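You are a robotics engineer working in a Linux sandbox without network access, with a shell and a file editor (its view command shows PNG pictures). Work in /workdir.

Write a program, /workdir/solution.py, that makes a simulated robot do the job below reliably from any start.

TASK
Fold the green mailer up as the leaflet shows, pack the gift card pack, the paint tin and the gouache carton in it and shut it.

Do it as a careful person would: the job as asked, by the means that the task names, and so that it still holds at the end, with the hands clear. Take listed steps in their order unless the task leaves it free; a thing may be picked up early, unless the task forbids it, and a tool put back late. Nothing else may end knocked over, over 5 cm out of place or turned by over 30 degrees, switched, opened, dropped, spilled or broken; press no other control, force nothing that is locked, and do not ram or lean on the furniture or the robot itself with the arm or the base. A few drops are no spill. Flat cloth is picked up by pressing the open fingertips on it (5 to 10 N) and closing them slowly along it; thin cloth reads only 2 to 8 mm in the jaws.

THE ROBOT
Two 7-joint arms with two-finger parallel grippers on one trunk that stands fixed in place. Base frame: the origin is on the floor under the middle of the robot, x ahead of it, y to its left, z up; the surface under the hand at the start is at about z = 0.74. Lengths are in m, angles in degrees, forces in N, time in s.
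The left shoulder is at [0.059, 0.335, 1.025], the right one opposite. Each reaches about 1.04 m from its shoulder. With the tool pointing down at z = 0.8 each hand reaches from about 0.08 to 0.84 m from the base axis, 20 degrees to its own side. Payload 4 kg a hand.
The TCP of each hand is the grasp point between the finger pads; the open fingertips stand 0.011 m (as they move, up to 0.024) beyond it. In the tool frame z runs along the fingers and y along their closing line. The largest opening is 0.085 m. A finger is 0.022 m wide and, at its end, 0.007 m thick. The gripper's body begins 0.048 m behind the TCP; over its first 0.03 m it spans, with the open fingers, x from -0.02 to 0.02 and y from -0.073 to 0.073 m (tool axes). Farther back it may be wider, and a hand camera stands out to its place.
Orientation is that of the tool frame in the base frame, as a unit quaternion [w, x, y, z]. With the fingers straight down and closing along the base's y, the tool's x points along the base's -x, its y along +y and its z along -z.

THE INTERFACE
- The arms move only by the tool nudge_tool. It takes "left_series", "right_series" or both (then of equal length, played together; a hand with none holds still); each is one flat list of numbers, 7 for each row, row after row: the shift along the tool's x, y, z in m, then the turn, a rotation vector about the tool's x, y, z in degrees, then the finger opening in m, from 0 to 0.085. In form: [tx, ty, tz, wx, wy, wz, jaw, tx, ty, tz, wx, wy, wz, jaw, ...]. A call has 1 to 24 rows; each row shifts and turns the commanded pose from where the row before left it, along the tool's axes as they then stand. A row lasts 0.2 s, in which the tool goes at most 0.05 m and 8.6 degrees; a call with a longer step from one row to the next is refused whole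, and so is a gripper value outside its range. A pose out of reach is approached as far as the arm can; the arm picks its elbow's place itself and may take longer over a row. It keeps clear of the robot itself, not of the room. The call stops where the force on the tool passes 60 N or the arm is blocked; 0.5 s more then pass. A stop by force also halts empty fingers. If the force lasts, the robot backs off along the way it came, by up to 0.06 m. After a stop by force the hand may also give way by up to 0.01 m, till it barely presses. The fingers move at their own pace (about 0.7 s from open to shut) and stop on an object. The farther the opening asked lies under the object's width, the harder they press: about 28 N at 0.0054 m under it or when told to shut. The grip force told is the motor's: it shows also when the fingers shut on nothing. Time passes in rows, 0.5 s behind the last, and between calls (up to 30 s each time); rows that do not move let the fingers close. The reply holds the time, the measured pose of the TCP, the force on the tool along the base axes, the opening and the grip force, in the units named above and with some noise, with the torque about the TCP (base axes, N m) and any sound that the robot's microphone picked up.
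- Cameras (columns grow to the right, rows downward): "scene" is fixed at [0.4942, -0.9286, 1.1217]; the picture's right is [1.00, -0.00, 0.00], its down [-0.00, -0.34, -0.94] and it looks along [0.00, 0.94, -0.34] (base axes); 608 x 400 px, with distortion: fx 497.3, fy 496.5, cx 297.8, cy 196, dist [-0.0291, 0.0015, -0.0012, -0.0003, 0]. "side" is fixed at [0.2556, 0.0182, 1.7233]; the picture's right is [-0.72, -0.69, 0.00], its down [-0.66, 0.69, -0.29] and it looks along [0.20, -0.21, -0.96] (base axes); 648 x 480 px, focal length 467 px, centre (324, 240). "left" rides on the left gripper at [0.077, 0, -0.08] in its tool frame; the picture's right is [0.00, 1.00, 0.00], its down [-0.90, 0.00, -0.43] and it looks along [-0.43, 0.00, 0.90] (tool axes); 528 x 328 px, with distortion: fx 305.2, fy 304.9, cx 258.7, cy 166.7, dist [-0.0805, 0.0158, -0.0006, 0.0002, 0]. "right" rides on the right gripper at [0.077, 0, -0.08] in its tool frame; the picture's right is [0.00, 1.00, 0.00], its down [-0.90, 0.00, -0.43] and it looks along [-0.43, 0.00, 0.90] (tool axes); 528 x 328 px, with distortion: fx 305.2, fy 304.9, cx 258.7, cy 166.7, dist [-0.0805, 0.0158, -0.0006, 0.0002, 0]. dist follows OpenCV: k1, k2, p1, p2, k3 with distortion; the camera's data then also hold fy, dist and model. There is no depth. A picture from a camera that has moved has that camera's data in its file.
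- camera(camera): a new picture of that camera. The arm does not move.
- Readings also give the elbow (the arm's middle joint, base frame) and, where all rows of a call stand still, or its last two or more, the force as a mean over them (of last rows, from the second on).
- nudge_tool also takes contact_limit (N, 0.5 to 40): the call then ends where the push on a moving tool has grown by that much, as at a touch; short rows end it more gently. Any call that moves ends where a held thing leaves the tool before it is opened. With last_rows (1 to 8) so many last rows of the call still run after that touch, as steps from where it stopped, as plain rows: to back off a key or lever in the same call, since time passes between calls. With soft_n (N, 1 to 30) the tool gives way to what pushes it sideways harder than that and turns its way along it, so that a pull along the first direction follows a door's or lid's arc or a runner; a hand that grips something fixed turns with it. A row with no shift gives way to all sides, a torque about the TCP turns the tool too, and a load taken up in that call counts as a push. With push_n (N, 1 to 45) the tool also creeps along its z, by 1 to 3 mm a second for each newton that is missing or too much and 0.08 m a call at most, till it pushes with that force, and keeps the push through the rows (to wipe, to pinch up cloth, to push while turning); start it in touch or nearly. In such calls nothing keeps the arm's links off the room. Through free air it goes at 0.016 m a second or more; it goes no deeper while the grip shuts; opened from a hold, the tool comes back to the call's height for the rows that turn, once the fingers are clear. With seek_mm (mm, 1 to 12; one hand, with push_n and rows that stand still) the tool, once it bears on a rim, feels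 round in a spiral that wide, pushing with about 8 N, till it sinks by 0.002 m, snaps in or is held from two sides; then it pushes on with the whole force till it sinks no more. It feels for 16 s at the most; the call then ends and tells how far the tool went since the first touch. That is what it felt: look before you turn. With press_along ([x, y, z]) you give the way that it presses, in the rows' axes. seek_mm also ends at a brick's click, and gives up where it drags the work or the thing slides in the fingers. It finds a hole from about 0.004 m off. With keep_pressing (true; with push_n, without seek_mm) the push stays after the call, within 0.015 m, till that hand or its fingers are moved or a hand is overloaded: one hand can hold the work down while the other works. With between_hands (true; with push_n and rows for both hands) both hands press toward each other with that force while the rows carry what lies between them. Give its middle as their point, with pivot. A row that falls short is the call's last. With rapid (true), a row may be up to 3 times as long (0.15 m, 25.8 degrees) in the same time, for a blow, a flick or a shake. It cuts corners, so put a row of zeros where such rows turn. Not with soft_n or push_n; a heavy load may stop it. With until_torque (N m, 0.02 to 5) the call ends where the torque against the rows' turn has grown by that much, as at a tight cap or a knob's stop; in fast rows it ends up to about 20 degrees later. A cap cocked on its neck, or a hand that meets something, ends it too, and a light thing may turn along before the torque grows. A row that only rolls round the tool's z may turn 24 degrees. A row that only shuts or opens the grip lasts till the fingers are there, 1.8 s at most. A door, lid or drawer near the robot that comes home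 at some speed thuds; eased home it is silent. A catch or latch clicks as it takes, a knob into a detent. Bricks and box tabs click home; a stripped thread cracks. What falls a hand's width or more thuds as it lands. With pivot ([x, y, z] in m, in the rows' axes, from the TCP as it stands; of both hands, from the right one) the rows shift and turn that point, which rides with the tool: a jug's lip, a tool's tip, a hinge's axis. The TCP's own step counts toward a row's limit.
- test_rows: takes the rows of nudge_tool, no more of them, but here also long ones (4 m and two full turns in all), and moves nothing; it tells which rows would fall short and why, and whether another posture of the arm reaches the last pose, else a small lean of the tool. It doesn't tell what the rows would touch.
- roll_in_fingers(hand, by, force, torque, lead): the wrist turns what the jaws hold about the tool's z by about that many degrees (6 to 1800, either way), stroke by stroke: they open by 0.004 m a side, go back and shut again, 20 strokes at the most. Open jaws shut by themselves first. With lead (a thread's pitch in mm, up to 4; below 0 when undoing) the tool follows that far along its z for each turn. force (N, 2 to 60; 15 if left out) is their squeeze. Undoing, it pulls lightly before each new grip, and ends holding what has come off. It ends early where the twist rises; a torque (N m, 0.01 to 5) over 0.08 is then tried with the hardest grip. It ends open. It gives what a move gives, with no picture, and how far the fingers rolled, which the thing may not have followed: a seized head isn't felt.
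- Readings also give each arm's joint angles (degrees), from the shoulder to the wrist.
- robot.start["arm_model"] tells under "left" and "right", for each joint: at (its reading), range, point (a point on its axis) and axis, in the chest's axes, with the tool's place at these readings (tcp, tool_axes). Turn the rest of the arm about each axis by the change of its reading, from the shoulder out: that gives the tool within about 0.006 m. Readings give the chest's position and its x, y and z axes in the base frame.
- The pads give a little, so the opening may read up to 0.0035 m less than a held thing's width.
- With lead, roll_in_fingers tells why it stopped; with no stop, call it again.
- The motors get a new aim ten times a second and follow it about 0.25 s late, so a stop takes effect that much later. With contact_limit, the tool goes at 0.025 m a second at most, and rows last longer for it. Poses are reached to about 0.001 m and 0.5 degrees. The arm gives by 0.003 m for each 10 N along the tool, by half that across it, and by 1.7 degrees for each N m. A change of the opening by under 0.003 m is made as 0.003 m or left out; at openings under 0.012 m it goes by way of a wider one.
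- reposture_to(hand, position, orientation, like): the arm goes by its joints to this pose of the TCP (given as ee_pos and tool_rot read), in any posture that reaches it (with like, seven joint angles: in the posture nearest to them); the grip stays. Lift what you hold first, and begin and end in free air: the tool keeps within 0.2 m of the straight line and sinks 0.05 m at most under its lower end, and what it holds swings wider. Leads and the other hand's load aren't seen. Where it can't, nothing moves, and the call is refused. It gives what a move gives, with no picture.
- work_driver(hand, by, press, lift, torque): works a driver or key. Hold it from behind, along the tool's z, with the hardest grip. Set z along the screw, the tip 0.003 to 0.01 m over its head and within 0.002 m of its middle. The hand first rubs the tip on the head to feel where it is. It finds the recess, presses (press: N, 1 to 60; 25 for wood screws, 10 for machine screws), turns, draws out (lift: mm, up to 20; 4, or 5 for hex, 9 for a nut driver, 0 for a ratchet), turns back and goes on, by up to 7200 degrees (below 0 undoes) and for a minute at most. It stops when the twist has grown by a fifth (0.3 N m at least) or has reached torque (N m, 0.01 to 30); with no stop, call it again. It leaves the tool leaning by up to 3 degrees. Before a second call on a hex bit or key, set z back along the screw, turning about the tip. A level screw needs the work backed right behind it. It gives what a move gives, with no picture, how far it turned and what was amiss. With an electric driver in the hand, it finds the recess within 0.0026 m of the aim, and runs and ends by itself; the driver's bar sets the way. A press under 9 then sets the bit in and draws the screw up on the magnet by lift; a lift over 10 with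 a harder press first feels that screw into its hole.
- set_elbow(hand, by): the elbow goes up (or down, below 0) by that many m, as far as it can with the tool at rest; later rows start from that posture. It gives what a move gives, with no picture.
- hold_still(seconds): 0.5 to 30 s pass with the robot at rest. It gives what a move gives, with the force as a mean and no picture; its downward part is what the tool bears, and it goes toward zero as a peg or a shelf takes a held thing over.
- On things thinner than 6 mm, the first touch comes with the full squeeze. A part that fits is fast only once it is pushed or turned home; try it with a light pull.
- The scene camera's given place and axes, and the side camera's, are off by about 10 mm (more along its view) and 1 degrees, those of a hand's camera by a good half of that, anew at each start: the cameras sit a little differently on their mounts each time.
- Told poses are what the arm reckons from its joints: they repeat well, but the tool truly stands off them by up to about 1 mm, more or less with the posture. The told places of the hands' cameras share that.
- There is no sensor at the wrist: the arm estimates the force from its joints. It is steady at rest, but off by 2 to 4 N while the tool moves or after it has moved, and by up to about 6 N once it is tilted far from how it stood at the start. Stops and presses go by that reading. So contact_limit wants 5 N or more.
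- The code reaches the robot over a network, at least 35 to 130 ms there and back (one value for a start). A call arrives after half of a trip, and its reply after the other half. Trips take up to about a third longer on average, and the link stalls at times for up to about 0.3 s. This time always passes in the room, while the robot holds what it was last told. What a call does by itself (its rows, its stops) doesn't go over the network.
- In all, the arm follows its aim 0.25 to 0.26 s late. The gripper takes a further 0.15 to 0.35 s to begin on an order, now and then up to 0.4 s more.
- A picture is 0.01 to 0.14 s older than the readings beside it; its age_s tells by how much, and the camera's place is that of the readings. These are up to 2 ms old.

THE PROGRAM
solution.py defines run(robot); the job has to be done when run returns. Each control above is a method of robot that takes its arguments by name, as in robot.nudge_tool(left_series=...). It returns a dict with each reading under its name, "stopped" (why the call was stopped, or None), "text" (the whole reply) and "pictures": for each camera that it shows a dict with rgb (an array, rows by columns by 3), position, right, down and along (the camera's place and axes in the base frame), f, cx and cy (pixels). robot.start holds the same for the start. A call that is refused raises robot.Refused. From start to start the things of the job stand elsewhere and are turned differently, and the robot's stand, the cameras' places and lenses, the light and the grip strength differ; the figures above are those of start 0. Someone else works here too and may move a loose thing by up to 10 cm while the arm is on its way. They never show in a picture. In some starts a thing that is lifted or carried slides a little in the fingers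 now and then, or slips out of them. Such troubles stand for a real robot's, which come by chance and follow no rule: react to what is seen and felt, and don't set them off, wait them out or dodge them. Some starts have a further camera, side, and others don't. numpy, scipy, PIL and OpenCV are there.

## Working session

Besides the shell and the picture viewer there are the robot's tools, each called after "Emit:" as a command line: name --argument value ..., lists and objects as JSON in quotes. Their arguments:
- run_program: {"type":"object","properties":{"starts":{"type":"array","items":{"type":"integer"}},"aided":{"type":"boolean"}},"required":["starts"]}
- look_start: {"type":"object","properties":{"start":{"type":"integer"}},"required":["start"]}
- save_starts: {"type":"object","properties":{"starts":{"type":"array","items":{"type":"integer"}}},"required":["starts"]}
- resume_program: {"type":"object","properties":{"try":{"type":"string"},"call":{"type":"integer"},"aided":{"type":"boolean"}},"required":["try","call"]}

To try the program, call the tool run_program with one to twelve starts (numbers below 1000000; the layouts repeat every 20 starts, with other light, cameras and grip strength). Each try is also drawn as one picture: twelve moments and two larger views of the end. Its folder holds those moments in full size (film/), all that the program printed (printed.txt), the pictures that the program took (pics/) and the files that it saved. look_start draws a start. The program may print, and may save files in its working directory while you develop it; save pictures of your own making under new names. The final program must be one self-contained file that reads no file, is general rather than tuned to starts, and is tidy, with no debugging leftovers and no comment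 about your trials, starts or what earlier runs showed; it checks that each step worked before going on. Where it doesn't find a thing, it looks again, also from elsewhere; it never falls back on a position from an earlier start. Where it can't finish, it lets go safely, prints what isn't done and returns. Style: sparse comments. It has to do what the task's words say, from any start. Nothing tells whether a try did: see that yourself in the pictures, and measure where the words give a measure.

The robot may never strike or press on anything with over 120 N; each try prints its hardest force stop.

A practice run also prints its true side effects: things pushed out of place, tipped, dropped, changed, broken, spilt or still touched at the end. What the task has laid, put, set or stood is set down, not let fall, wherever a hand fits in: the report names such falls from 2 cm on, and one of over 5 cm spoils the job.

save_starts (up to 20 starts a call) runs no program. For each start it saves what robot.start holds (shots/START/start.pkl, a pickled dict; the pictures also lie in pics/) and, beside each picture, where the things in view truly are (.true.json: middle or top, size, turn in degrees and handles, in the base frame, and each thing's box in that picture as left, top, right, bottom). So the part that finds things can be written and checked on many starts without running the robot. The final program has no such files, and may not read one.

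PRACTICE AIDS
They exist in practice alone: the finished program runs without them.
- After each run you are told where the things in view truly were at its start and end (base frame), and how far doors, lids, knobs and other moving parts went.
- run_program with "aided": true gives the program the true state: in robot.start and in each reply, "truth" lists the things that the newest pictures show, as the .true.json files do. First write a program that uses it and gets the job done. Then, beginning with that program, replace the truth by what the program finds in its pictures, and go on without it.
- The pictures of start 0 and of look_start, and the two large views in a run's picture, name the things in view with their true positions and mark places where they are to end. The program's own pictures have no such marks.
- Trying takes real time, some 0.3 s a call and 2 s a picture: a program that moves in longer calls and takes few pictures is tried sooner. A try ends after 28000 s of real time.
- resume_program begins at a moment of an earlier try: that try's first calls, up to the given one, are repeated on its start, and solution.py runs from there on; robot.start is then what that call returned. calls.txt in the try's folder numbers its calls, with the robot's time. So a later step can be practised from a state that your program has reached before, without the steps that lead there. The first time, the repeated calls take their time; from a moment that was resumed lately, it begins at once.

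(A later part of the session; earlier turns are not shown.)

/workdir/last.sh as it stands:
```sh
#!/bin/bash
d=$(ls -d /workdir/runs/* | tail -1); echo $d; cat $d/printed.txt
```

```bash
cd /workdir; cat dev/lib1.py; cat dev/f1.py; cat dev/e16.py
```

```text
import numpy as np, time, re
from collections import namedtuple
from scipy.spatial.transform import Rotation as Rot
np.set_printoptions(suppress=True,linewidth=200)
X,Y,Z=np.eye(3)
TABLE=0.740
Pose=namedtuple('Pose','p R jaw')
def sind(a): return np.sin(np.radians(a))
def cosd(a): return np.cos(np.radians(a))
def unit(v):
    v=np.asarray(v,float); return v/np.linalg.norm(v)
def rot(axis,deg): return Rot.from_rotvec(unit(axis)*np.radians(deg)).as_matrix()
def rotvec(R): return np.degrees(Rot.from_matrix(R).as_rotvec())
def fromvec(v): return Rot.from_rotvec(np.radians(v)).as_matrix()
def wrap(a,lo=-180): return (a-lo)%360+lo
def ext(w): return -0.033+np.sqrt(0.0575**2-(w/2-0.0057)**2)
def down(az): return np.array([[cosd(az),sind(az),0],[sind(az),-cosd(az),0],[0,0,-1.]])
def split(R):
    z=-R[:,2]; n=np.cross(Z,z); s=np.linalg.norm(n)
    lean=n/s*np.degrees(np.arctan2(s,z[2])) if s>1e-9 else np.zeros(3)
    x=fromvec(-lean)@R[:,0]
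    return np.degrees(np.arctan2(x[1],x[0])),lean
class Frame:
    def __init__(s,x,y,yaw,m=1): s.o=np.array([x,y,TABLE]); s.yaw=yaw; s.m=m; s.R=rot(Z,yaw)*[m,1,1]
    def side(s,m): return Frame(*s.o[:2],s.yaw,m)
    def P(s,p): return s.o+s.R@(np.asarray(p,float)/1000)
    def inv(s,p): return s.R.T@(p-s.o)*1000
    def tool(s,p,az,lean=0,toward=0,jaw=0,at=(0,0,0),side=0):
        R=s.R@rot((-sind(toward),cosd(toward),0),lean)@down(az)@rot(Y,side)
        return Pose(s.P(p)-R@(Z*ext(jaw/1000)+np.array(at)/1000),R*[1,s.m,1],jaw/1000)
    def along(s,p,back,x,jaw=0):
        z=-s.R@back; x=s.R@x
        return Pose(s.P(p)-z*ext(jaw/1000),np.array([x,np.cross(z,x),z]).T,jaw/1000)
    def turn(s,pose,p,axis,deg):
        Q=s.R@rot(axis,deg)@s.R.T; c=s.P(p)
        return Pose(c+Q@(pose.p-c),Q@pose.R,pose.jaw)
    def carry(s,pose,other):
        Q=other.R@s.R.T
        return Pose(other.o+Q@(pose.p-s.o),Q@pose.R,pose.jaw)
    def blend(s,other,t):
        o=s.o+(other.o-s.o)*t
        return Frame(o[0],o[1],s.yaw+wrap(other.yaw-s.yaw)*t,s.m)
def moved(pose,d): return pose._replace(p=pose.p+np.asarray(d,float)/1000)
def drawn(pose,mm): return pose._replace(p=pose.p-pose.R[:,2]*mm/1000)
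def jawed(pose,mm): return pose._replace(jaw=mm/1000)
WORLD=Frame(0,0,0)
RESUME=None
AZ0={'left':140,'right':-170}
class Rig:
    def __init__(s,robot):
        s.robot=robot; s.last=robot.start; s.cmd={}; s.n=0; s.T={}; s.fresh={}; s.steady=set()
        for h in AZ0: s.cmd[h]=s.pose(h)
        s.log={}; s.clicks=0
        if RESUME:
            for h,(p,R,j) in RESUME['cmd'].items(): s.cmd[h]=Pose(np.array(p),np.array(R),j)
            s.steady=set(RESUME['steady'])
        s.aim=dict(s.cmd); s.take(robot.start); s.n=0
    def take(s,r):
        s.n+=1
        if 'left_ee_pos' in r: s.last=r
        if r.get('truth'):
            s.fresh={t['name'].replace('green mailer ',''):t for t in r['truth']}; s.T.update(s.fresh)
        return r
    def box(s):
        m=s.T['green mailer']; return Frame(*m['centre'][:2],m['yaw'])
    def pose(s,h):
        q=s.last[h+'_tool_rot']
        return Pose(np.array(s.last[h+'_ee_pos'],float),Rot.from_quat([*q[1:],q[0]]).as_matrix(),float(np.clip(s.last[h+'_grip_width'],0,0.085)))
    def force(s,h): return np.array(s.last[h+'_contact_force'],float)
    def route(s,h,a,b):
        v=rotvec(a.R.T@b.R)
        if np.linalg.norm(v)<50: return np.linalg.norm(v),lambda t:a.R@fromvec(v*t)
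        (a0,l0),(a1,l1)=split(a.R),split(b.R); q7=s.last[h+'_joint angles'][6]
        a0=wrap(a0,(140-q7) if h=='left' else q7-155); a1=wrap(a1,AZ0[h])
        return abs(a1-a0)+np.linalg.norm(l1-l0),lambda t:fromvec(l0+(l1-l0)*t)@down(a0+(a1-a0)*t)
    def go(s,left=None,right=None,step=40,turn=8,**kw):
        way={h:(w if isinstance(w,list) else [w]) for h,w in (('left',left),('right',right)) if w is not None}
        moving=list(way)
        for h in s.steady-set(way): way[h]=[s.aim[h]]
        s.aim.update({h:w[-1] for h,w in way.items()})
        cur={h:s.cmd[h] for h in way}; rows={h:[] for h in way}; ends=[]
        for i in range(max(map(len,way.values()))):
            tg={h:w[min(i,len(w)-1)] for h,w in way.items()}; st=dict(cur)
            rt={h:s.route(h,st[h],tg[h]) for h in way}
            n=max(int(np.ceil(max(np.linalg.norm(tg[h].p-st[h].p)*1000/step,rt[h][0]/turn,1))) for h in way)
            for k in range(1,n+1):
                for h in way:
                    q=Pose(st[h].p+(tg[h].p-st[h].p)*k/n,rt[h][1](k/n),tg[h].jaw)
                    rows[h].append([*(cur[h].R.T@(q.p-cur[h].p)),*rotvec(cur[h].R.T@q.R),q.jaw]); cur[h]=q
                ends.append(dict(cur))
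        for a in range(0,len(ends),24):
            b=min(a+24,len(ends))
            s.take(s.robot.nudge_tool(**{h+'_series':[float(x) for r in rows[h][a:b] for x in r] for h in way},**kw))
            notes=[l for l in s.last['text'].split('\n') if not re.match(r'(left_|right_|time|chest|stops so far|stopped in|(left|right) joints allow)',l)]
            if notes: print('   NOTE',s.n,notes)
            s.clicks+=s.last['text'].count('click')
            if s.last['stopped'] or 'out of reach' in s.last['text']:
                if s.last['stopped'] and 'as was asked' not in s.last['stopped']: print('   STOP',s.n,s.last['stopped'])
                for h in way: s.cmd[h]=s.pose(h)._replace(jaw=ends[b-1][h].jaw)
                s.keep(); return False
            s.cmd.update(ends[b-1]); s.keep()
        return True
    def push(s,**kw):
        return any(s.go(**kw) for _ in range(3))
    def keep(s):
        import pickle
        if type(s.robot).__name__=='Fake': return
        s.log[round(s.last['time'],1)]=dict(cmd={h:(p.tolist(),R.tolist(),float(j)) for h,(p,R,j) in s.cmd.items()},steady=list(s.steady),start={**{k:v for k,v in s.last.items() if k!='pictures'},'truth':list(s.T.values()),'pictures':{}})
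        pickle.dump(s.log,open('log.pkl','wb'))
    def wait(s,sec):
        h=next(iter(s.steady),'left')
        s.go(**{h:[s.aim[h]]*max(1,int((sec-0.5)/0.2))})
    def say(s,tag='',B=None,hands=('left','right')):
        o=f"[{s.n}] t={s.last['time']:.0f} {tag}"
        for h in hands:
            p,R,w=s.pose(h); F=s.force(h); e=(p-s.cmd[h].p)*1000
            if B is not None: F=B.R.T@F; e=B.R.T@e; o+=f" | {h[0]} {np.round(B.inv(p+R[:,2]*ext(w))).astype(int)}"
            o+=(f" e={np.round(e).astype(int)}" if np.abs(e).max()>2.5 else "")+f" F={np.round(F).astype(int)} w={w*1000:.1f}"
        print(re.sub(r'\[ ','[',re.sub(' +',' ',o)),s.state())
    def state(s):
        m=s.T.get('green mailer')
        if not m: return ''
        return f"{m['centre']} {m['yaw']:.0f} {m.get('tilt')} "+' '.join(''.join(w[0] for w in k.split())+f"={t['now']:.0f}" for k,t in sorted(s.fresh.items()) if 'now' in t and abs(t['now'])>0.7 and not (abs(t['now']-90)<6 and ('wall' in k or 'ear' in k)))
    def joints(s): print('   q',s.last['left_joint angles'],s.last['right_joint angles'])
    def shot(s,c): return s.take(s.robot.camera(camera=c))['pictures'][c]
    def hold(s,h,n=15,rows=6,**kw):
        s.take(s.robot.nudge_tool(**{h+'_series':[0,0,0,0,0,0,s.cmd[h].jaw]*rows},push_n=n,keep_pressing=True,**kw))
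        s.cmd[h]=s.pose(h)._replace(jaw=s.cmd[h].jaw)
    def dump(s,name='end.pkl'):
        import pickle
        if type(s.robot).__name__!='Fake': pickle.dump({**{k:v for k,v in s.last.items() if k!='pictures'},'truth':list(s.T.values()),'pictures':{}},open(name,'wb'))
HZ=1.35
SIDE=0
def touch(B,p,n,az,lean,toward):
    t=B.tool(p,az,lean,toward); n=np.asarray(n,float); m=B.R@n
    return B.tool(np.asarray(p)+n*(HZ+10*abs(t.R[:,0]@m)+5*abs(t.R[:,1]@m)),az,lean,toward)
def grip(B,fw=90,ga=0,jaw=0,u=-62,r=36):
    return B.turn(B.turn(B.tool((u,-54,HZ+r),0,jaw=jaw,side=SIDE),(0,-54,HZ),X,90-fw),(0,54,HZ),X,-ga)
def carry(g,B,B1,h='left',**kw):
    l=g.cmd[h]; n=2+int(abs(wrap(B1.yaw-B.yaw))/8)
    g.go(**{h:[moved(B.carry(l,B.blend(B1,t)),(0,0,0.5*(t<1))) for t in np.linspace(0,1,n)]},**kw); return B1
def drag(g,B,G):
    L=lambda F,z:F.tool((-85,0,z),90,10,180); R=lambda F,z:F.tool((55,10,z),45,15,60)
    g.go(left=L(B,120),right=R(B,120)); g.go(left=L(B,15),right=R(B,15))
    g.go(left=L(B,0.5),right=R(B,0.5),step=5); g.say('down',B)
    for k in range(1 if type(g.robot).__name__=='Fake' else 3):
        B=g.box(); way=[B.blend(G,t) for t in np.linspace(0,1,9 if k==0 else 2)]
        l,r=g.cmd['left'],g.cmd['right']
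        g.go(left=[B.carry(l,F) for F in way],right=[B.carry(r,F) for F in way],step=12)
    g.go(left=moved(g.cmd['left'],(0,0,80)),right=moved(g.cmd['right'],(0,0,40))); g.say('up',G)
    return G if type(g.robot).__name__=='Fake' else g.box()
def hook(g,B):
    def H(a,r=63,dip=11,jaw=70,lean=15,gap=0):
        return B.tool((-62,-54-r*cosd(a)-gap,HZ+r*sind(a)),0,lean,-90,jaw,(0,jaw/2,-dip),SIDE)
    R=lambda z:B.tool((-55,42,z),135,35,45)
    g.go(left=drawn(H(0,gap=5),80)); g.go(left=drawn(H(0,gap=5),20),right=R(20)); g.go(left=H(0,gap=5),right=R(-1),step=6); g.steady={'right'}
    g.go(left=H(0,gap=-3),step=2); g.say('preload',B)
    g.go(left=[H(a,gap=p) for a,p in ((8,-3),(20,-2.5),(35,-2),(50,-1.5),(75,-1.5))],step=4); g.say('hooked',B)
    g.go(left=[H(75,gap=-1.5,dip=25),H(75,gap=-1.5,dip=25,jaw=40),H(75,gap=-1.5,dip=25,jaw=14)],step=4)
    g.go(left=[grip(B,75)]); g.say('pinch',B); g.steady={'left'}
    g.go(right=drawn(g.cmd['right'],100))
    return type(g.robot).__name__=='Fake' or g.pose('left').jaw>0.0015
def prebend(g,B):
    R=lambda z,d=0:B.tool((45+d,140+d/2,z),120,45,30)
    g.go(left=grip(B,90),right=R(100,40)); g.go(right=R(15)); g.go(right=R(3),step=5); g.say('pinned',B); g.steady={'left','right'}
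    way=[(82,5),(74,10),(60,20),(48,32),(38,45),(28,58),(20,70),(12,82),(4,93),(-4,103)]
    g.go(left=[grip(B,*w) for w in way]); g.say('top',B); g.joints()
    g.wait(3)
    g.go(left=[grip(B,*w) for w in way[:4:-1]]); g.say('back',B)
    g.go(right=[R(20,10),R(40,60),B.tool((260,150,100),100,40,10)]); g.steady={'left'}
    g.go(left=[grip(B,*w) for w in ((38,45),(50,32),(62,20),(76,10),(90,0),(105,0))]); g.say('down',B)
def overfold(g,B):
    def K(a,lean,r=54,gap=0):
        n=np.array([0,sind(a),-cosd(a)])
        return touch(B,np.array([0,54+r*cosd(a),HZ+r*sind(a)])+n*gap,n,180,lean,90)
    g.go(right=[B.tool((0,260,60),180,60,90),B.tool((0,200,40),180,60,90),B.tool((0,140,40),180,60,90)])
    way=((55,60,105),(70,57,105),(85,52,105),(100,45,95),(115,38,82),(128,34,72),(138,32,72),(148,32,72))
    g.go(right=[K(a,lean) for a,lean,fw in way],left=[grip(B,fw) for a,lean,fw in way],step=8,turn=6); g.say(148,B,('right',))
    for a in (156,164,170,175): g.go(right=[K(a,32,52)]*8,step=4); g.say(a,B,('right',))
    g.wait(5); g.say('dwelt',B); g.shot('scene')
    g.go(right=[K(a,lean) for a,lean in ((155,32),(135,32),(120,35),(100,45),(80,52),(60,55))],step=10); g.say('rest',B)
    g.go(right=B.tool((60,280,140),180,45,90),left=grip(B,90)); g.say('end',B)
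def hands(B): return ('right','left')[::B.m]
def ear(g,B,s,z=10,lean=52,top=155):
    h=hands(B)[0]
    def E(e,gap=0,r=40):
        d=np.array([cosd(e),-s*sind(e),0]); n=np.array([sind(e),s*cosd(e),0])
        return touch(B,np.array([85,s*55,z])+r*d+gap*n,n,90,lean,0)
    e0=-55 if s>0 else -5
    g.go(**{h:[drawn(E(e0,12),70),E(e0,12)]})
    g.go(**{h:[E(x) for x in np.linspace(e0,top,12)]},step=10); g.say(top,B,(h,))
    g.wait(3); g.say('dwelt',B,(h,))
    g.go(**{h:[E(135,1),E(115,2),E(95,4),drawn(E(85,8),70)]},step=15); g.say('rest',B,(h,))
def chain(a,t,s):
    m=(a+t)/2
    return np.array([88+63.3*cosd(a)+6.7*cosd(m)+s*cosd(t),0,HZ+63.3*sind(a)+6.7*sind(m)+s*sind(t)])
def nrm(a): return np.array([sind(a),0,-cosd(a)])
def roll(g,B,v=-6):
    h,k=hands(B); V=Y*v; l=g.cmd[k]
    RO=lambda t:B.turn(l,(-88,0,0),Y,-11*t)
    def lead(a,t,s,lean,jaw=0):
        return B.tool(chain(a,t,s)+V+nrm(t)*(HZ+3.5*abs(sind(t+lean))),90,lean,0,jaw,(0,-jaw/2-3.5,0))
    def fork(a,t,s,r):
        p=chain(a,t,s)+nrm(t)*HZ; q=np.array([88+r*cosd(a),0,HZ+r*sind(a)])+nrm(a)*HZ; d=p-q
        return B.tool((p+q)/2+V,90,np.degrees(np.arctan2(d[2],-d[0])),0,np.linalg.norm(d))
    g.go(**{h:B.tool((250,v,60),90,58,0)}); g.go(**{k:[RO(.5),RO(1)],h:B.tool((245,v,20),90,58,0)}); g.say('rolled',B); g.joints()
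    g.go(**{h:B.tool((190,v,20),90,58,0)},step=15); g.say('under',B)
    g.go(**{k:[RO(.5),RO(0)],h:[B.tool((191,v,27),90,58,0),B.tool((190,v,36),90,58,0)]}); g.say('down',B)
    g.go(**{h:[lead(a,t,44,58) for a,t in ((25,41),(40,58),(55,77),(70,100))]},step=10); g.say('lead',B,(h,))
    g.go(**{h:lead(82,122,42,56,30)},step=5); g.say((82,122),B,(h,))
    for f in ((88,142,40,50),(90,162,40,47),(90,185,40,43),(90,205,40,40),(90,222,42,35),(90,235,48,24),(90,245,52,16)):
        g.push(**{h:fork(*f)},step=4,turn=4); g.say(f,B)
    for j in (22,16,10):
        g.push(**{h:B.tool((89.4-j/2,v,15),90,0,0,j)._replace(jaw=0)},step=2); g.say(j,B)
    T=lambda u,z:B.tool((u,v,z),90,4,180,24,(0,-12,0))
    for u,z in ((88,17),(90,16),(91,5)):
        g.push(**{h:T(u,z)},step=3); g.say((u,z),B,(h,))
    g.go(**{h:[T(74,9),B.tool((84.6,v,30),90,0,0,30)]},step=8); g.say('off',B,(h,))
    g.go(**{h:[B.tool((84.6,v,85),90,0,0,30),B.tool((83,0,78),90,0,0,0)]}); g.say('above',B,(h,))
    for z in (63,55):
        g.go(**{h:B.tool((83,0,z),90,0,0,0)},step=2); g.say(z,B,(h,))
    g.go(**{h:B.tool((83,0,80),90,0,0,0)}); g.say('off',B,(h,))
def clamp(g,B):
    h,k=hands(B); C=lambda z,j:B.tool((84.6,0,z),90,0,0,j)
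    g.go(**{h:[C(80,30),C(80,30),C(34,30)]},step=15); g.go(**{h:[C(34,14),jawed(C(34,9),0)]}); g.say('clamp',B); g.steady={h}
    g.go(**{k:[jawed(g.cmd[k],20)]*2}); g.go(**{k:drawn(g.cmd[k],60)}); g.say('handed',B)
LIDH=np.array([0,54,64.35])
def lidway(a): return np.array([0,-sind(a),cosd(a)])
def front(g,B):
    h,k=hands(B); C=lambda z,j:B.tool((62,-54,z),180,0,0,j)
    g.go(**{h:[C(110,30)]}); g.go(**{h:[C(75,30),C(37,30)]},step=15); g.go(**{h:[C(37,14),C(37,0)]}); g.say('front',B); g.steady.add(h)
def letgo(g,h,up=70):
    g.steady.discard(h); g.go(**{h:[jawed(g.aim[h],24)]*2}); g.go(**{h:drawn(g.cmd[h],up)})
def wing(g,B,l=-27,top=130,c=20):
    h=hands(B)[0]; es,ed=lidway(l),lidway(l+90)
    def W(w,jaw,out=0):
        e=cosd(w)*X+sind(w)*ed
        return drawn(B.along(LIDH+77*X+62*es+28*e,cosd(c)*es+sind(c)*e,sind(c)*es-cosd(c)*e,jaw),out)
    g.go(**{h:[moved(W(0,60,90),(0,0,30)),W(0,60,60)]}); g.go(**{h:[W(0,60),W(0,30),W(0,14)]},step=15); g.go(**{h:W(0,7)}); g.say('forked',B,(h,))
    g.push(**{h:[W(w,7) for w in np.linspace(0,top,18)]}); g.say('wing',B,(h,)); g.joints()
    g.push(**{h:[W(w,7) for w in np.linspace(top,65,9)]}); g.go(**{h:[W(65,20),W(65,20,70)]},step=15); g.say('rest',B,(h,))
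def flap(g,B,l=-27,top=118,c=48):
    h=hands(B)[0]
    def F(f,jaw,out=0):
        e=lidway(l+f)
        return drawn(B.along(LIDH+104.5*lidway(l)+34*e+48*X,cosd(c)*e+sind(c)*X,cosd(c)*X-sind(c)*e,jaw),out)
    g.go(**{h:[moved(F(0,70,110),(0,0,20)),F(0,70,70)]}); g.go(**{h:[F(0,70),F(0,30),F(0,14)]},step=15); g.go(**{h:F(0,7)}); g.say('forked',B,(h,))
    g.push(**{h:[F(f,7) for f in np.linspace(0,top,16)]}); g.say('flap',B,(h,)); g.joints()
    g.push(**{h:[F(f,7) for f in np.linspace(top,55,9)]}); g.go(**{h:[F(55,20),F(55,20,70)]},step=15); g.say('rest',B,(h,))
def lower(g,B):
    def T(m,l,u,s=68,d=24):
        return B.side(m).tool(LIDH+s*lidway(l)+d*lidway(l+90)+u*X,90,62,-15,0,(10,-6,0))
    both=lambda *a:dict(left=T(-1,*a),right=T(1,*a))
    g.go(**{h:[moved(drawn(p,40),(0,0,60)),p] for h,p in both(-27,135).items()})
    for w in ((-27,100),(-27,85),(-25,76),(-15,75.5),(0,75.5),(15,75.5),(25,75.5),(35,75.5),(45,75.5),(55,76)):
        g.go(**both(*w),step=6); g.say(w,B)
    g.wait(3); g.say('dwelt',B)
    g.go(**both(55,84),step=3); g.say('eased',B)
    g.go(**{h:[drawn(p,40),moved(drawn(p,40),(0,0,80))] for h,p in both(55,90).items()}); g.say('off',B); g.shot('scene')
def shut(g,B):
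    L=lambda l,f,gap=0:touch(B,LIDH+104.5*lidway(l)+36*lidway(l+f)+gap*lidway(l+f-90)-5*X,lidway(l+f-90),90,50,180)
    R=lambda l,gap=0:touch(B,LIDH+82*lidway(l)+gap*lidway(l-90)+5*X,lidway(l-90),90,20,0)
    g.go(right=[moved(R(15,15),(0,0,60)),R(15,15)],left=moved(L(48,55,30),(0,70,70)))
    g.go(right=[R(l) for l in (25,35,45,52)],step=8); g.say('lid',B); g.steady={'right'}
    g.go(left=L(52,55,25))
    for w in ((52,55),(52,75),(52,95),(52,112),(56,115),(60,113),(64,109)):
        g.go(left=L(*w),right=R(w[0]),step=6); g.say(w,B)
    g.shot('scene')
    g.go(left=[L(64,109,15),drawn(L(64,109,25),80)],right=R(68)); g.say('clear',B)
    for l in (76,84,90,93):
        g.go(right=R(l),step=5); g.say(l,B,('right',))
    g.wait(5); g.say('dwelt',B,('right',))
    g.go(right=R(90,40),step=8); g.say('free',B,('right',)); g.wait(5); g.say('later',B,('right',)); g.shot('scene')
def run(robot):
    g=Rig(robot); B=Frame(0.442,-0.221,-90)
    letgo(g,'right'); lower(g,B); shut(g,B)
```

View /workdir/runs/037_start4/film.png

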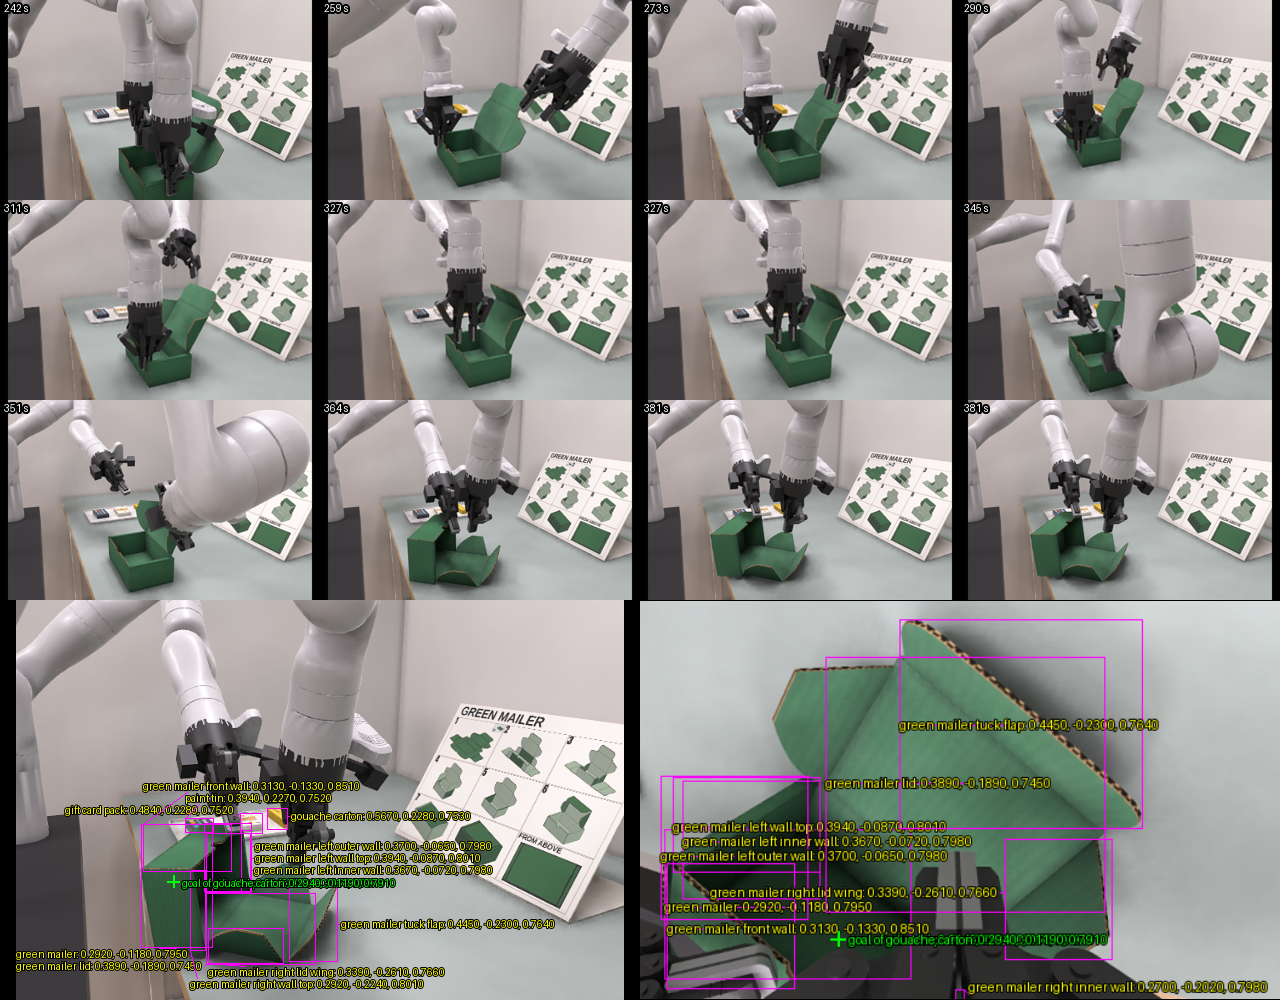

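```bash
cd /workdir; ./last.sh | cut -c1-260; ls runs/037_start4/pics runs/037_start4/film
```

```text
/workdir/runs/037_start4
[4] t=334 (-27, 100) | l [-104 55 126] F=[2 2 -3] w=0.0 | r [104 57 127] F=[0 0 -1] w=0.0 [0.442, -0.223, 0.741] -90 0 llw=57 l=-26 rlw=63
[5] t=335 (-27, 85) | l [-89 55 126] e=[-3 0 -2] F=[1 1 -2] w=0.0 | r [88 57 127] F=[-1 -1 1] w=0.0 [0.444, -0.222, 0.742] -90 0 llw=77 l=-26 rlw=82 tf=54
[6] t=336 (-25, 76) | l [-80 52 126] F=[1 2 -4] w=0.0 | r [79 54 127] F=[-1 0 -2] w=0.0 [0.442, -0.221, 0.742] -90 0 llw=92 l=-26 rlw=94 tf=54
[7] t=337 (-15, 75.5) | l [-79 39 126] F=[3 3 -3] w=0.0 | r [79 41 127] F=[-1 1 -2] w=0.0 [0.429, -0.221, 0.742] -90 0 llw=94 l=-27 rlw=94 tf=54
[8] t=339 (0, 75.5) | l [-79 21 123] F=[2 3 -4] w=0.0 | r [78 22 124] F=[1 3 0] w=0.0 [0.414, -0.22, 0.742] -91 0 llw=94 l=-26 rlw=93
[9] t=340 (15, 75.5) | l [-79 4 114] F=[3 4 -2] w=0.0 | r [79 6 115] F=[1 1 2] w=0.0 [0.404, -0.22, 0.742] -90 0 llw=94 l=-25 rlw=93
[10] t=341 (25, 75.5) | l [-80 -6 107] F=[2 3 -2] w=0.0 | r [79 -4 107] F=[0 1 1] w=0.0 [0.399, -0.221, 0.742] -90 0 llw=93 rlw=92
[11] t=342 (35, 75.5) | l [-80 -14 96] e=[-3 0 -2] F=[2 3 -3] w=0.0 | r [78 -12 97] F=[0 1 0] w=0.0 [0.396, -0.221, 0.741] -90 0 llw=92 rlw=92
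[12] t=344 (45, 75.5) | l [-80 -20 86] e=[-3 0 -2] F=[2 2 -2] w=0.0 | r [78 -19 86] F=[0 1 0] w=0.0 [0.395, -0.221, 0.742] -90 0 llw=90 rlw=89
[13] t=345 (55, 76) | l [-80 -25 74] e=[-2 -1 -3] F=[3 2 -1] w=0.0 | r [79 -23 75] F=[-2 0 0] w=0.0 [0.395, -0.22, 0.741] -90 0 llw=62 rlw=63
[14] t=348 dwelt | l [-80 -25 74] F=[3 2 -1] w=0.0 | r [79 -23 75] F=[-2 0 0] w=0.0 [0.395, -0.22, 0.741] -90 0 llw=62 rlw=63
[15] t=349 eased | l [-88 -25 74] F=[2 1 -3] w=0.0 | r [87 -23 76] F=[-3 3 0] w=0.0 [0.395, -0.22, 0.741] -90 0 llw=62 rlw=63
[16] t=351 off | l [-128 -34 173] F=[3 2 -3] w=0.0 | r [126 -32 174] F=[0 1 1] w=0.0 [0.395, -0.22, 0.741] -90 0 llw=62 rlw=63 tf=54
[19] t=355 lid | l [-76 -68 230] F=[2 2 -2] w=0.0 | r [6 -3 120] F=[0 1 0] w=0.0 [0.322, -0.167, 0.792] -126 71 llw=62 l=-30 rlw=62 tf=57
[21] t=358 (52, 55) | l [-7 -65 123] e=[-2 0 -3] F=[3 1 0] w=0.0 | r [6 -4 120] F=[-1 2 1] w=0.0 [0.322, -0.167, 0.792] -126 71 l=-30
[22] t=359 (52, 75) | l [-7 -63 115] F=[4 2 3] w=0.0 | r [6 -4 120] F=[-1 2 1] w=0.0 [0.323, -0.167, 0.792] -126 72 l=-30
[23] t=360 (52, 95) | l [-5 -54 110] e=[0 3 5] F=[6 5 11] w=0.0 | r [6 -4 120] F=[-1 2 0] w=0.0 [0.324, -0.163, 0.794] -126 80 l=-16
[24] t=361 (52, 112) | l [-7 -51 101] e=[-2 -1 4] F=[1 0 13] w=0.0 | r [6 -4 120] F=[-1 2 1] w=0.0 [0.319, -0.156, 0.796] -125 90 l=-2 tf=57
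[25] t=362 (56, 115) | l [-7 -50 101] e=[-2 0 12] F=[0 0 25] w=0.0 | r [6 -8 116] F=[-1 0 -1] w=0.0 [0.32, -0.156, 0.796] -125 91 l=-1 tf=57
[26] t=363 (60, 113) | l [-7 -51 101] e=[-2 2 19] F=[-4 1 35] w=0.0 | r [6 -11 110] F=[0 0 1] w=0.0 [0.319, -0.156, 0.796] -125 90 l=-2 tf=57
[27] t=364 (64, 109) | l [-7 -51 100] e=[-2 5 25] F=[-7 2 46] w=0.0 | r [6 -15 105] F=[-1 1 0] w=0.0 [0.319, -0.156, 0.795] -125 90 l=-2 tf=57
[29] t=365 clear | l [-69 -81 128] e=[-3 0 -2] F=[3 2 -2] w=0.0 | r [6 -18 100] F=[0 0 1] w=0.0 [0.292, -0.118, 0.795] -126 84 llw=62 l=-11 rlw=62 tf=57
[30] t=366 76 | r [6 -23 88] F=[0 0 0] w=0.0 [0.292, -0.118, 0.795] -126 84 llw=62 l=-11 rlw=62 tf=57
[31] t=368 84 | r [5 -26 75] F=[-1 1 1] w=0.0 [0.292, -0.118, 0.795] -126 84 llw=62 l=-11 rlw=62 tf=57
[32] t=369 90 | r [6 -27 66] F=[0 0 0] w=0.0 [0.292, -0.118, 0.795] -126 84 llw=62 l=-11 rlw=62 tf=57
[33] t=369 93 | r [6 -27 62] F=[0 0 1] w=0.0 [0.292, -0.118, 0.795] -126 84 llw=62 l=-11 rlw=62 tf=57
[34] t=374 dwelt | r [6 -27 63] F=[0 0 1] w=0.0 [0.292, -0.118, 0.795] -126 84 llw=62 l=-11 rlw=62 tf=57
[35] t=376 free | r [6 -26 106] F=[0 1 0] w=0.0 [0.292, -0.118, 0.795] -126 84 llw=62 l=-11 rlw=62 tf=57
[36] t=381 later | r [6 -26 106] F=[0 1 0] w=0.0 [0.292, -0.118, 0.795] -126 84 llw=62 l=-11 rlw=62 tf=57
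runs/037_start4/film:
00_242s.png
01_259s.png
02_273s.png
03_290s.png
04_311s.png
05_327s.png
06_327s.png
07_345s.png
08_351s.png
09_364s.png
10_381s.png
11_381s.png

runs/037_start4/pics:
243_scene.json
243_scene.png
254_scene.json
254_scene.png
263_scene.json
263_scene.png
```

```bash
cd /workdir; cat dev/e15.py dev/e14.py dev/e9.py mk.py dev/dry.py; cat runs/036_start4/printed.txt | cut -c1-230
```

```text
def run(robot):
    g=Rig(robot); B=Frame(0.40,-0.30,-90)
    g.go(left=moved(g.cmd['left'],(0,60,60)))
    B=carry(g,B,Frame(0.42,-0.21,-90),'right',left=moved(g.cmd['left'],(0,90,0))); M=B.side(-1)
    letgo(g,'right'); front(g,M); wing(g,B); g.shot('scene')
    letgo(g,'left'); g.go(left=M.tool((220,-20,130),90,20,0)); front(g,B)
    B=carry(g,B,Frame(0.41,-0.11,-90),'right',left=moved(g.cmd['left'],(0,110,0))); M=B.side(-1)
    wing(g,M)
    B=carry(g,B,Frame(0.44,-0.22,-90),'right'); M=B.side(-1)
    flap(g,M); g.shot('scene'); letgo(g,'right')
    shut(g,B)
def run(robot):
    g=Rig(robot); B=Frame(0.40,-0.30,-90); M=B.side(-1)
    roll(g,M); g.shot('scene')
def run(robot):
    g=Rig(robot); B=drag(g,g.box(),Frame(0.366,-0.21,-90))
    if not hook(g,B): return
    prebend(g,B)
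    B=carry(g,B,Frame(0.42,-0.15,-175),right=B.tool((300,110,150),90,40,0)); g.say('carried',B)
    overfold(g,B)
    B1=Frame(0.42,-0.21,-90)
    B=carry(g,B,B1,right=B1.tool((280,0,130),90,45,0)); g.say('carried',B); g.joints()
    ear(g,B,1); ear(g,B,-1); g.shot('scene')
    roll(g,B); g.dump()
#!/usr/bin/env python3
"""mk.py eN [run time]: builds solution.py; with a run and robot time, embeds the commanded poses and dry-runs from there"""
import sys,pickle,glob,subprocess,os
src=open('dev/lib1.py').read()+open('dev/f1.py').read()+open(f'dev/{sys.argv[1]}.py').read()
st='shots/4/start.pkl'
if len(sys.argv)>2:
    d=glob.glob(f'runs/{int(sys.argv[2]):03d}_*')[0]; t=float(sys.argv[3])
    calls=[l.split() for l in open(d+'/calls.txt')]
    c=min(calls,key=lambda c:abs(float(c[1])-t)); print('try',os.path.basename(d),'call',c[0],c[1])
    if os.path.exists(d+'/log.pkl'):
        L=pickle.load(open(d+'/log.pkl','rb')); k=min(L,key=lambda k:abs(k-float(c[1]))); assert abs(k-float(c[1]))<0.5,k
        src=src.replace('RESUME=None','RESUME='+repr(dict(cmd=L[k]['cmd'],steady=L[k]['steady'])))
        st='v/resume.pkl'; pickle.dump(L[k]['start'],open(st,'wb'))
    else: st=None
open('solution.py','w').write(src)
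if st: print(subprocess.run(['python3','dev/dry.py',st],capture_output=True,text=True).__dict__['stderr'][-2500:])
"""dry run: python3 dev/dry.py [state.json]; checks reach / wrist / clearance of every row of solution.py"""
import sys,json,pickle,re,numpy as np,inspect
from scipy.spatial.transform import Rotation as Rot
S={'left':np.array([0.06,0.335,1.025]),'right':np.array([0.06,-0.335,1.025])}
def ext(w): return -0.033+np.sqrt(0.0575**2-(w/2-0.0057)**2)
def arm(h,p,R):
    w=p-R[:,2]*0.31; d=w-S[h]; L=np.linalg.norm(d); e=d/L
    a,b=0.4208,0.3143; Lc=min(L,a+b-1e-4); t=(a*a-b*b+Lc*Lc)/(2*Lc)
    up=np.array([0,0,1.])-e*e[2]; up/=np.linalg.norm(up)
    el=S[h]+e*t+up*np.sqrt(max(a*a-t*t,0)); f=(w-el)/np.linalg.norm(w-el)
    q6=np.degrees(np.arccos(f@R[:,2])); n=np.cross(f,R[:,2]); n/=np.linalg.norm(n)
    q7=np.degrees(np.arctan2(n@R[:,0],-n@R[:,1]))
    return L,q6,(-q7 if h=='left' else q7),el,w
def balls(h,p,R,j):
    t=p+R[:,2]*ext(j); w=j*500; o=[]
    for s in (1,-1):
        o+=[(0,s*(w+4),8,8),(0,s*(w+5),25,10),(0,s*(w*0.9+16),48,13),(0,s*(w*0.55+32),70,15),(0,s*(w*0.3+44),88,17)]
    o+=[(0,0,85,22),(0,0,125,38),(0,0,165,42),(0,0,210,45),(0,0,270,46),(0,0,330,50),(78,0,118,24),(-38,0,122,18),(60,25,183,22),(60,-25,183,22)]
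    o=np.array(o)/1000; c=t+o[:,:1]*R[:,0]+o[:,1:2]*R[:,1]-o[:,2:3]*R[:,2]; r=o[:,3]
    _,_,_,el,wr=arm(h,p,R)
    c=np.vstack([c]+[wr+(el-wr)*k for k in (.2,.4,.6,.8,1)]); r=np.r_[r,[.045]*5]
    return c,r
class Refused(Exception): pass
class Fake:
    Refused=Refused
    def __init__(s,start):
        s.start=start; s.r=dict(start); s.P={}; s.n=0; s.q7={}
        for h in S:
            q=start[h+'_tool_rot']; s.P[h]=[np.array(start[h+'_ee_pos'],float),Rot.from_quat([*q[1:],q[0]]).as_matrix(),start[h+'_grip_width']]
            s.q7[h]=start[h+'_joint angles'][6]
    def out(s):
        r=dict(s.r); r['text']='time: 0'; r['stopped']=None
        for h,(p,R,j) in s.P.items():
            q=Rot.from_matrix(R).as_quat(); r[h+'_ee_pos']=p.copy(); r[h+'_tool_rot']=[q[3],*q[:3]]; r[h+'_grip_width']=j
            r[h+'_joint angles']=[0]*6+[s.q7[h]]
        return r
    def nudge_tool(s,left_series=None,right_series=None,**kw):
        s.n+=1; rows={h:np.reshape(x,(-1,7)) for h,x in (('left',left_series),('right',right_series)) if x is not None}
        bad={}
        def flag(k,v,low=False): bad[k]=round(float((min if low else max)(bad.get(k,v),v)),3)
        for i in range(len(next(iter(rows.values())))):
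            s.r['time']+=0.2
            for h,x in rows.items():
                p,R,j=s.P[h]; x=x[i]
                assert np.linalg.norm(x[:3])<=0.05 and (np.linalg.norm(x[3:6])<=8.6 or (np.linalg.norm(x[3:5])<1e-6 and abs(x[5])<=24)) and 0<=x[6]<=0.085,x
                s.P[h]=[p+R@x[:3],R@Rot.from_rotvec(np.radians(x[3:6])).as_matrix(),x[6]]
                L,q6,q7,el,w=arm(h,*s.P[h][:2])
                s.q7[h]+=(q7-s.q7[h]+180)%360-180
                if L>0.712: flag(h+' far',L)
                if L<0.26: flag(h+' near',L,True)
                if q6>108: flag(h+' q6',q6)
                if q6<12: flag(h+' q6 low',q6,True)
                if abs(s.q7[h])>165: flag(h+' q7',abs(s.q7[h]))
                if np.hypot(el[0]+.06,el[1])<0.13 or np.hypot(w[0]+.06,w[1])<0.14: flag(h+' pole',np.hypot(el[0]+.06,el[1]),True)
                c,r=balls(h,*s.P[h]); z=(c[:,2]-r)[[2,3,4]+list(range(7,len(r)))].min()
                if z<0.745: flag(h+' low',z-0.74,True)
                if (c[:,0]+r-0.35*np.clip(c[:,2]-0.76,0,1)).max()>0.66: flag(h+' leaflet',(c[:,0]+r-0.35*np.clip(c[:,2]-0.76,0,1)).max())
            (a,ra),(b,rb)=[balls(h,*s.P[h]) for h in S]
            D=np.linalg.norm(a[:,None]-b[None],axis=2)-ra[:,None]-rb[None]
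            if D.min()<0.012: flag('hands %d-%d'%np.unravel_index(D.argmin(),D.shape),D.min(),True)
        s.r['time']+=0.5
        if bad:
            fr=[f for f in inspect.stack() if f.filename=='<string>' and f.function not in('go','wait','hold')]
            print('DRY',s.n,fr[0].function,fr[0].lineno,SRC[fr[0].lineno-1].strip()[:60],bad,file=sys.stderr)
        return s.out()
    def camera(s,camera):
        r=s.out(); r['pictures']={camera:s.start['pictures'].get(camera)}; return r
    def hold_still(s,seconds): return s.out()
if __name__=='__main__':
    src=open('solution.py').read(); SRC=src.split('\n'); ns={}; exec(src,ns)
    st=pickle.load(open(sys.argv[1],'rb'))
    if 'truth' not in st:
        t=json.load(open(sys.argv[1].replace('start.pkl','pics/000_side.true.json'))); st['truth']=t if isinstance(t,list) else t['things']
    f=Fake(st)
    import io,contextlib
    with contextlib.redirect_stdout(io.StringIO()): ns['run'](f)
    print('dry ok',f.n,'calls',round(f.r['time']-st['time']),'s')
[7] t=255 front | l [63 -54 37] F=[-2 0 0] w=2.8 | r [-84 2 104] F=[1 1 1] w=24.4 [0.42, -0.209, 0.742] -90 0 fw=90 lbe=90 lfe=90 liw=95 low=90 lwt=85 rfe=90 riw=88 row=90 rwt=91
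[10] t=262 forked | r [105 83 119] F=[0 -1 0] w=6.0 [0.42, -0.209, 0.742] -90 0 bw=89 fw=90 lbe=90 lfe=90 liw=95 low=90 lwt=85 l=-27 rwt=91
[11] t=266 wing | r [59 65 130] F=[3 0 1] w=6.0 [0.42, -0.209, 0.742] -90 0 bw=90 fw=90 lbe=90 lfe=90 liw=95 low=90 lwt=85 l=-30 rlw=124 rwt=91
   q [55.1, 49.1, -4.1, 78.3, 4.1, 52.8, 29.7] [32.4, 37.7, 27.8, 88.9, -5.5, 69.9, -42.5]
[13] t=273 rest | r [100 72 199] F=[1 1 -1] w=20.0 [0.419, -0.209, 0.742] -90 0 bw=90 fw=90 lbe=90 lfe=90 liw=95 low=90 lwt=85 l=-30 rfe=90 rlw=63
[20] t=285 front | l [-220 -20 129] F=[1 1 0] w=0.0 | r [62 -52 36] F=[-1 0 0] w=2.8 [0.423, -0.21, 0.742] -90 0 bw=90 fw=90 lfe=90 liw=95 lwt=85 l=-30 rfe=90 riw=88 rlw=63 row=90 rwt=91
[24] t=294 forked | l [106 83 119] F=[-2 1 -1] w=6.9 [0.412, -0.11, 0.742] -90 0 fw=90 lbe=90 llw=-9 lwt=85 l=-23 rfe=90 riw=88 rlw=63 row=90 rwt=91
[25] t=298 wing | l [60 63 129] F=[0 -1 0] w=6.9 [0.413, -0.11, 0.742] -91 0 bw=90 fw=90 lbe=90 llw=123 lwt=85 l=-29 rfe=90 riw=88 row=90 rwt=91
   q [53.6, 58.3, 29.5, 46.1, -19.9, 96.8, -69.5] [25.0, 28.9, -3.6, 125.7, 4.1, 25.5, 57.9]
[27] t=304 rest | l [100 70 199] F=[-1 1 0] w=20.5 [0.413, -0.11, 0.742] -90 0 bw=90 fw=90 lfe=90 llw=62 l=-30 rfe=90 riw=88 rlw=63 row=90 rwt=91
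[31] t=314 forked | l [48 117 186] F=[-3 1 -2] w=8.0 [0.443, -0.22, 0.742] -90 0 bw=90 fw=90 lfe=90 llw=62 l=-28 rfe=90 riw=88 rlw=63 row=90 rwt=91
[32] t=320 flap | l [50 68 162] e=[2 1 5] F=[-4 2 2] w=7.1 [0.442, -0.22, 0.742] -90 0 bw=90 fw=90 llw=46 lwt=85 l=-18 rfe=90 riw=88 rlw=63 row=90 rwt=91 tf=108
   q [26.3, 70.5, -28.4, 122.5, 10.9, -96.3, -60.9] [3.1, 28.6, -6.3, 126.8, 7.0, 24.8, 75.0]
[34] t=325 rest | l [102 63 227] F=[-3 2 -2] w=20.5 [0.442, -0.221, 0.742] -90 0 bw=91 fw=90 lfe=90 llw=48 l=-26 rfe=90 riw=88 rlw=63 row=90 rwt=91 tf=54
[39] t=333 (-20, 62) | l [-32 73 195] F=[2 3 -1] w=0.0 [0.432, -0.221, 0.741] -89 0 bw=91 fw=90 lbe=90 lfe=90 liw=95 llw=48 low=90 lwt=85 l=-23 rlw=63 rwt=91 tf=59
[40] t=334 (-10, 72) | l [-31 45 191] F=[2 3 0] w=0.0 [0.422, -0.222, 0.742] -87 0 bw=91 fw=90 lbe=90 lfe=90 liw=95 llw=48 low=90 lwt=85 l=-17 rlw=63 rwt=91 tf=70
[41] t=336 (5, 80) | l [-31 10 177] F=[3 2 2] w=0.0 [0.42, -0.22, 0.742] -87 0 bw=91 fw=90 lbe=90 lfe=90 liw=95 llw=48 low=90 lwt=85 l=-3 rlw=63 rwt=91 tf=87
[42] t=337 (20, 88) | l [-31 -19 158] F=[3 1 3] w=0.0 [0.433, -0.217, 0.741] -93 0 bw=91 fw=90 lbe=90 lfe=90 liw=95 llw=48 low=90 lwt=85 l=21 rlw=62 rwt=91 tf=91
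[43] t=339 (35, 100) | l [-32 -39 132] F=[2 1 0] w=0.0 [0.433, -0.218, 0.741] -93 0 bw=91 fw=90 lbe=90 lfe=90 liw=95 llw=48 low=90 lwt=85 l=21 rlw=62 rwt=91 tf=112
[45] t=343 (48, 112) | l [-32 -47 103] F=[1 2 -1] w=0.0 | r [25 1 125] F=[0 1 1] w=0.0 [0.402, -0.206, 0.741] -125 0 bw=91 fw=90 lbe=90 lfe=90 liw=95 llw=48 low=90 lwt=85 l=10 rlw=60 rwt=91 tf=99
[46] t=344 (56, 115) | l [-32 -50 88] F=[2 1 0] w=0.0 | r [26 -7 115] F=[-2 1 1] w=0.0 [0.402, -0.207, 0.741] -126 0 bw=91 fw=90 lbe=90 lfe=90 liw=95 llw=48 low=90 lwt=85 l=16 rlw=60 rwt=91 tf=108
[47] t=345 (60, 113) | l [-32 -52 80] F=[1 1 1] w=0.0 | r [26 -11 111] F=[0 2 2] w=0.0 [0.401, -0.207, 0.741] -128 0 bw=91 fw=90 lbe=90 lfe=90 liw=95 llw=48 low=90 lwt=85 l=20 rlw=60 rwt=91 tf=112
[48] t=346 (64, 109) | l [-32 -55 74] F=[1 2 0] w=0.0 | r [26 -14 105] F=[1 2 4] w=0.0 [0.397, -0.206, 0.741] -130 0 bw=91 fw=90 lbe=90 lfe=90 liw=95 llw=48 low=90 lwt=85 l=21 rlw=60 rwt=91 tf=116
[50] t=347 clear | l [-94 -80 128] F=[3 2 -3] w=0.0 | r [26 -18 100] F=[0 1 1] w=0.0 [0.384, -0.197, 0.742] -133 0 bw=91 fw=90 lfe=90 llw=48 lwt=85 l=8 riw=88 rlw=60 row=90 rwt=91 tf=67
[51] t=349 76 | r [26 -22 87] F=[0 1 0] w=0.0 [0.377, -0.192, 0.742] -133 0 bw=91 fw=90 lfe=90 llw=48 lwt=85 l=8 riw=88 rlw=60 row=90 rwt=91 tf=67
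[52] t=350 84 | r [26 -25 75] F=[-1 1 2] w=0.0 [0.373, -0.188, 0.741] -133 0 bw=91 fw=90 lfe=90 llw=48 lwt=85 l=7 riw=88 rlw=60 row=90 rwt=91 tf=67
[53] t=351 90 | r [26 -26 66] F=[0 2 0] w=0.0 [0.37, -0.185, 0.741] -133 0 bw=91 fw=90 lfe=90 llw=48 lwt=85 l=7 riw=88 rlw=60 row=90 rwt=91 tf=67
[54] t=352 93 | r [25 -26 62] F=[0 2 2] w=0.0 [0.369, -0.184, 0.741] -133 0 bw=91 fw=90 lfe=90 llw=48 lwt=85 l=6 riw=88 rlw=60 row=90 rwt=91 tf=66
[55] t=356 dwelt | r [25 -26 62] F=[0 1 1] w=0.0 [0.368, -0.184, 0.742] -133 0 bw=91 fw=90 lfe=90 llw=48 lwt=85 l=6 riw=88 rlw=60 row=90 rwt=91 tf=66
[56] t=358 free | r [25 -26 105] F=[-2 2 1] w=0.0 [0.368, -0.183, 0.741] -133 0 bw=91 fw=90 lfe=90 liw=95 llw=48 low=90 lwt=85 l=4 rlw=60 rwt=91 tf=66
[57] t=363 later | r [25 -26 105] F=[-2 1 1] w=0.0 [0.368, -0.183, 0.741] -133 0 bw=91 fw=90 lfe=90 liw=95 llw=48 low=90 lwt=85 l=4 rlw=60 rwt=91 tf=66
```

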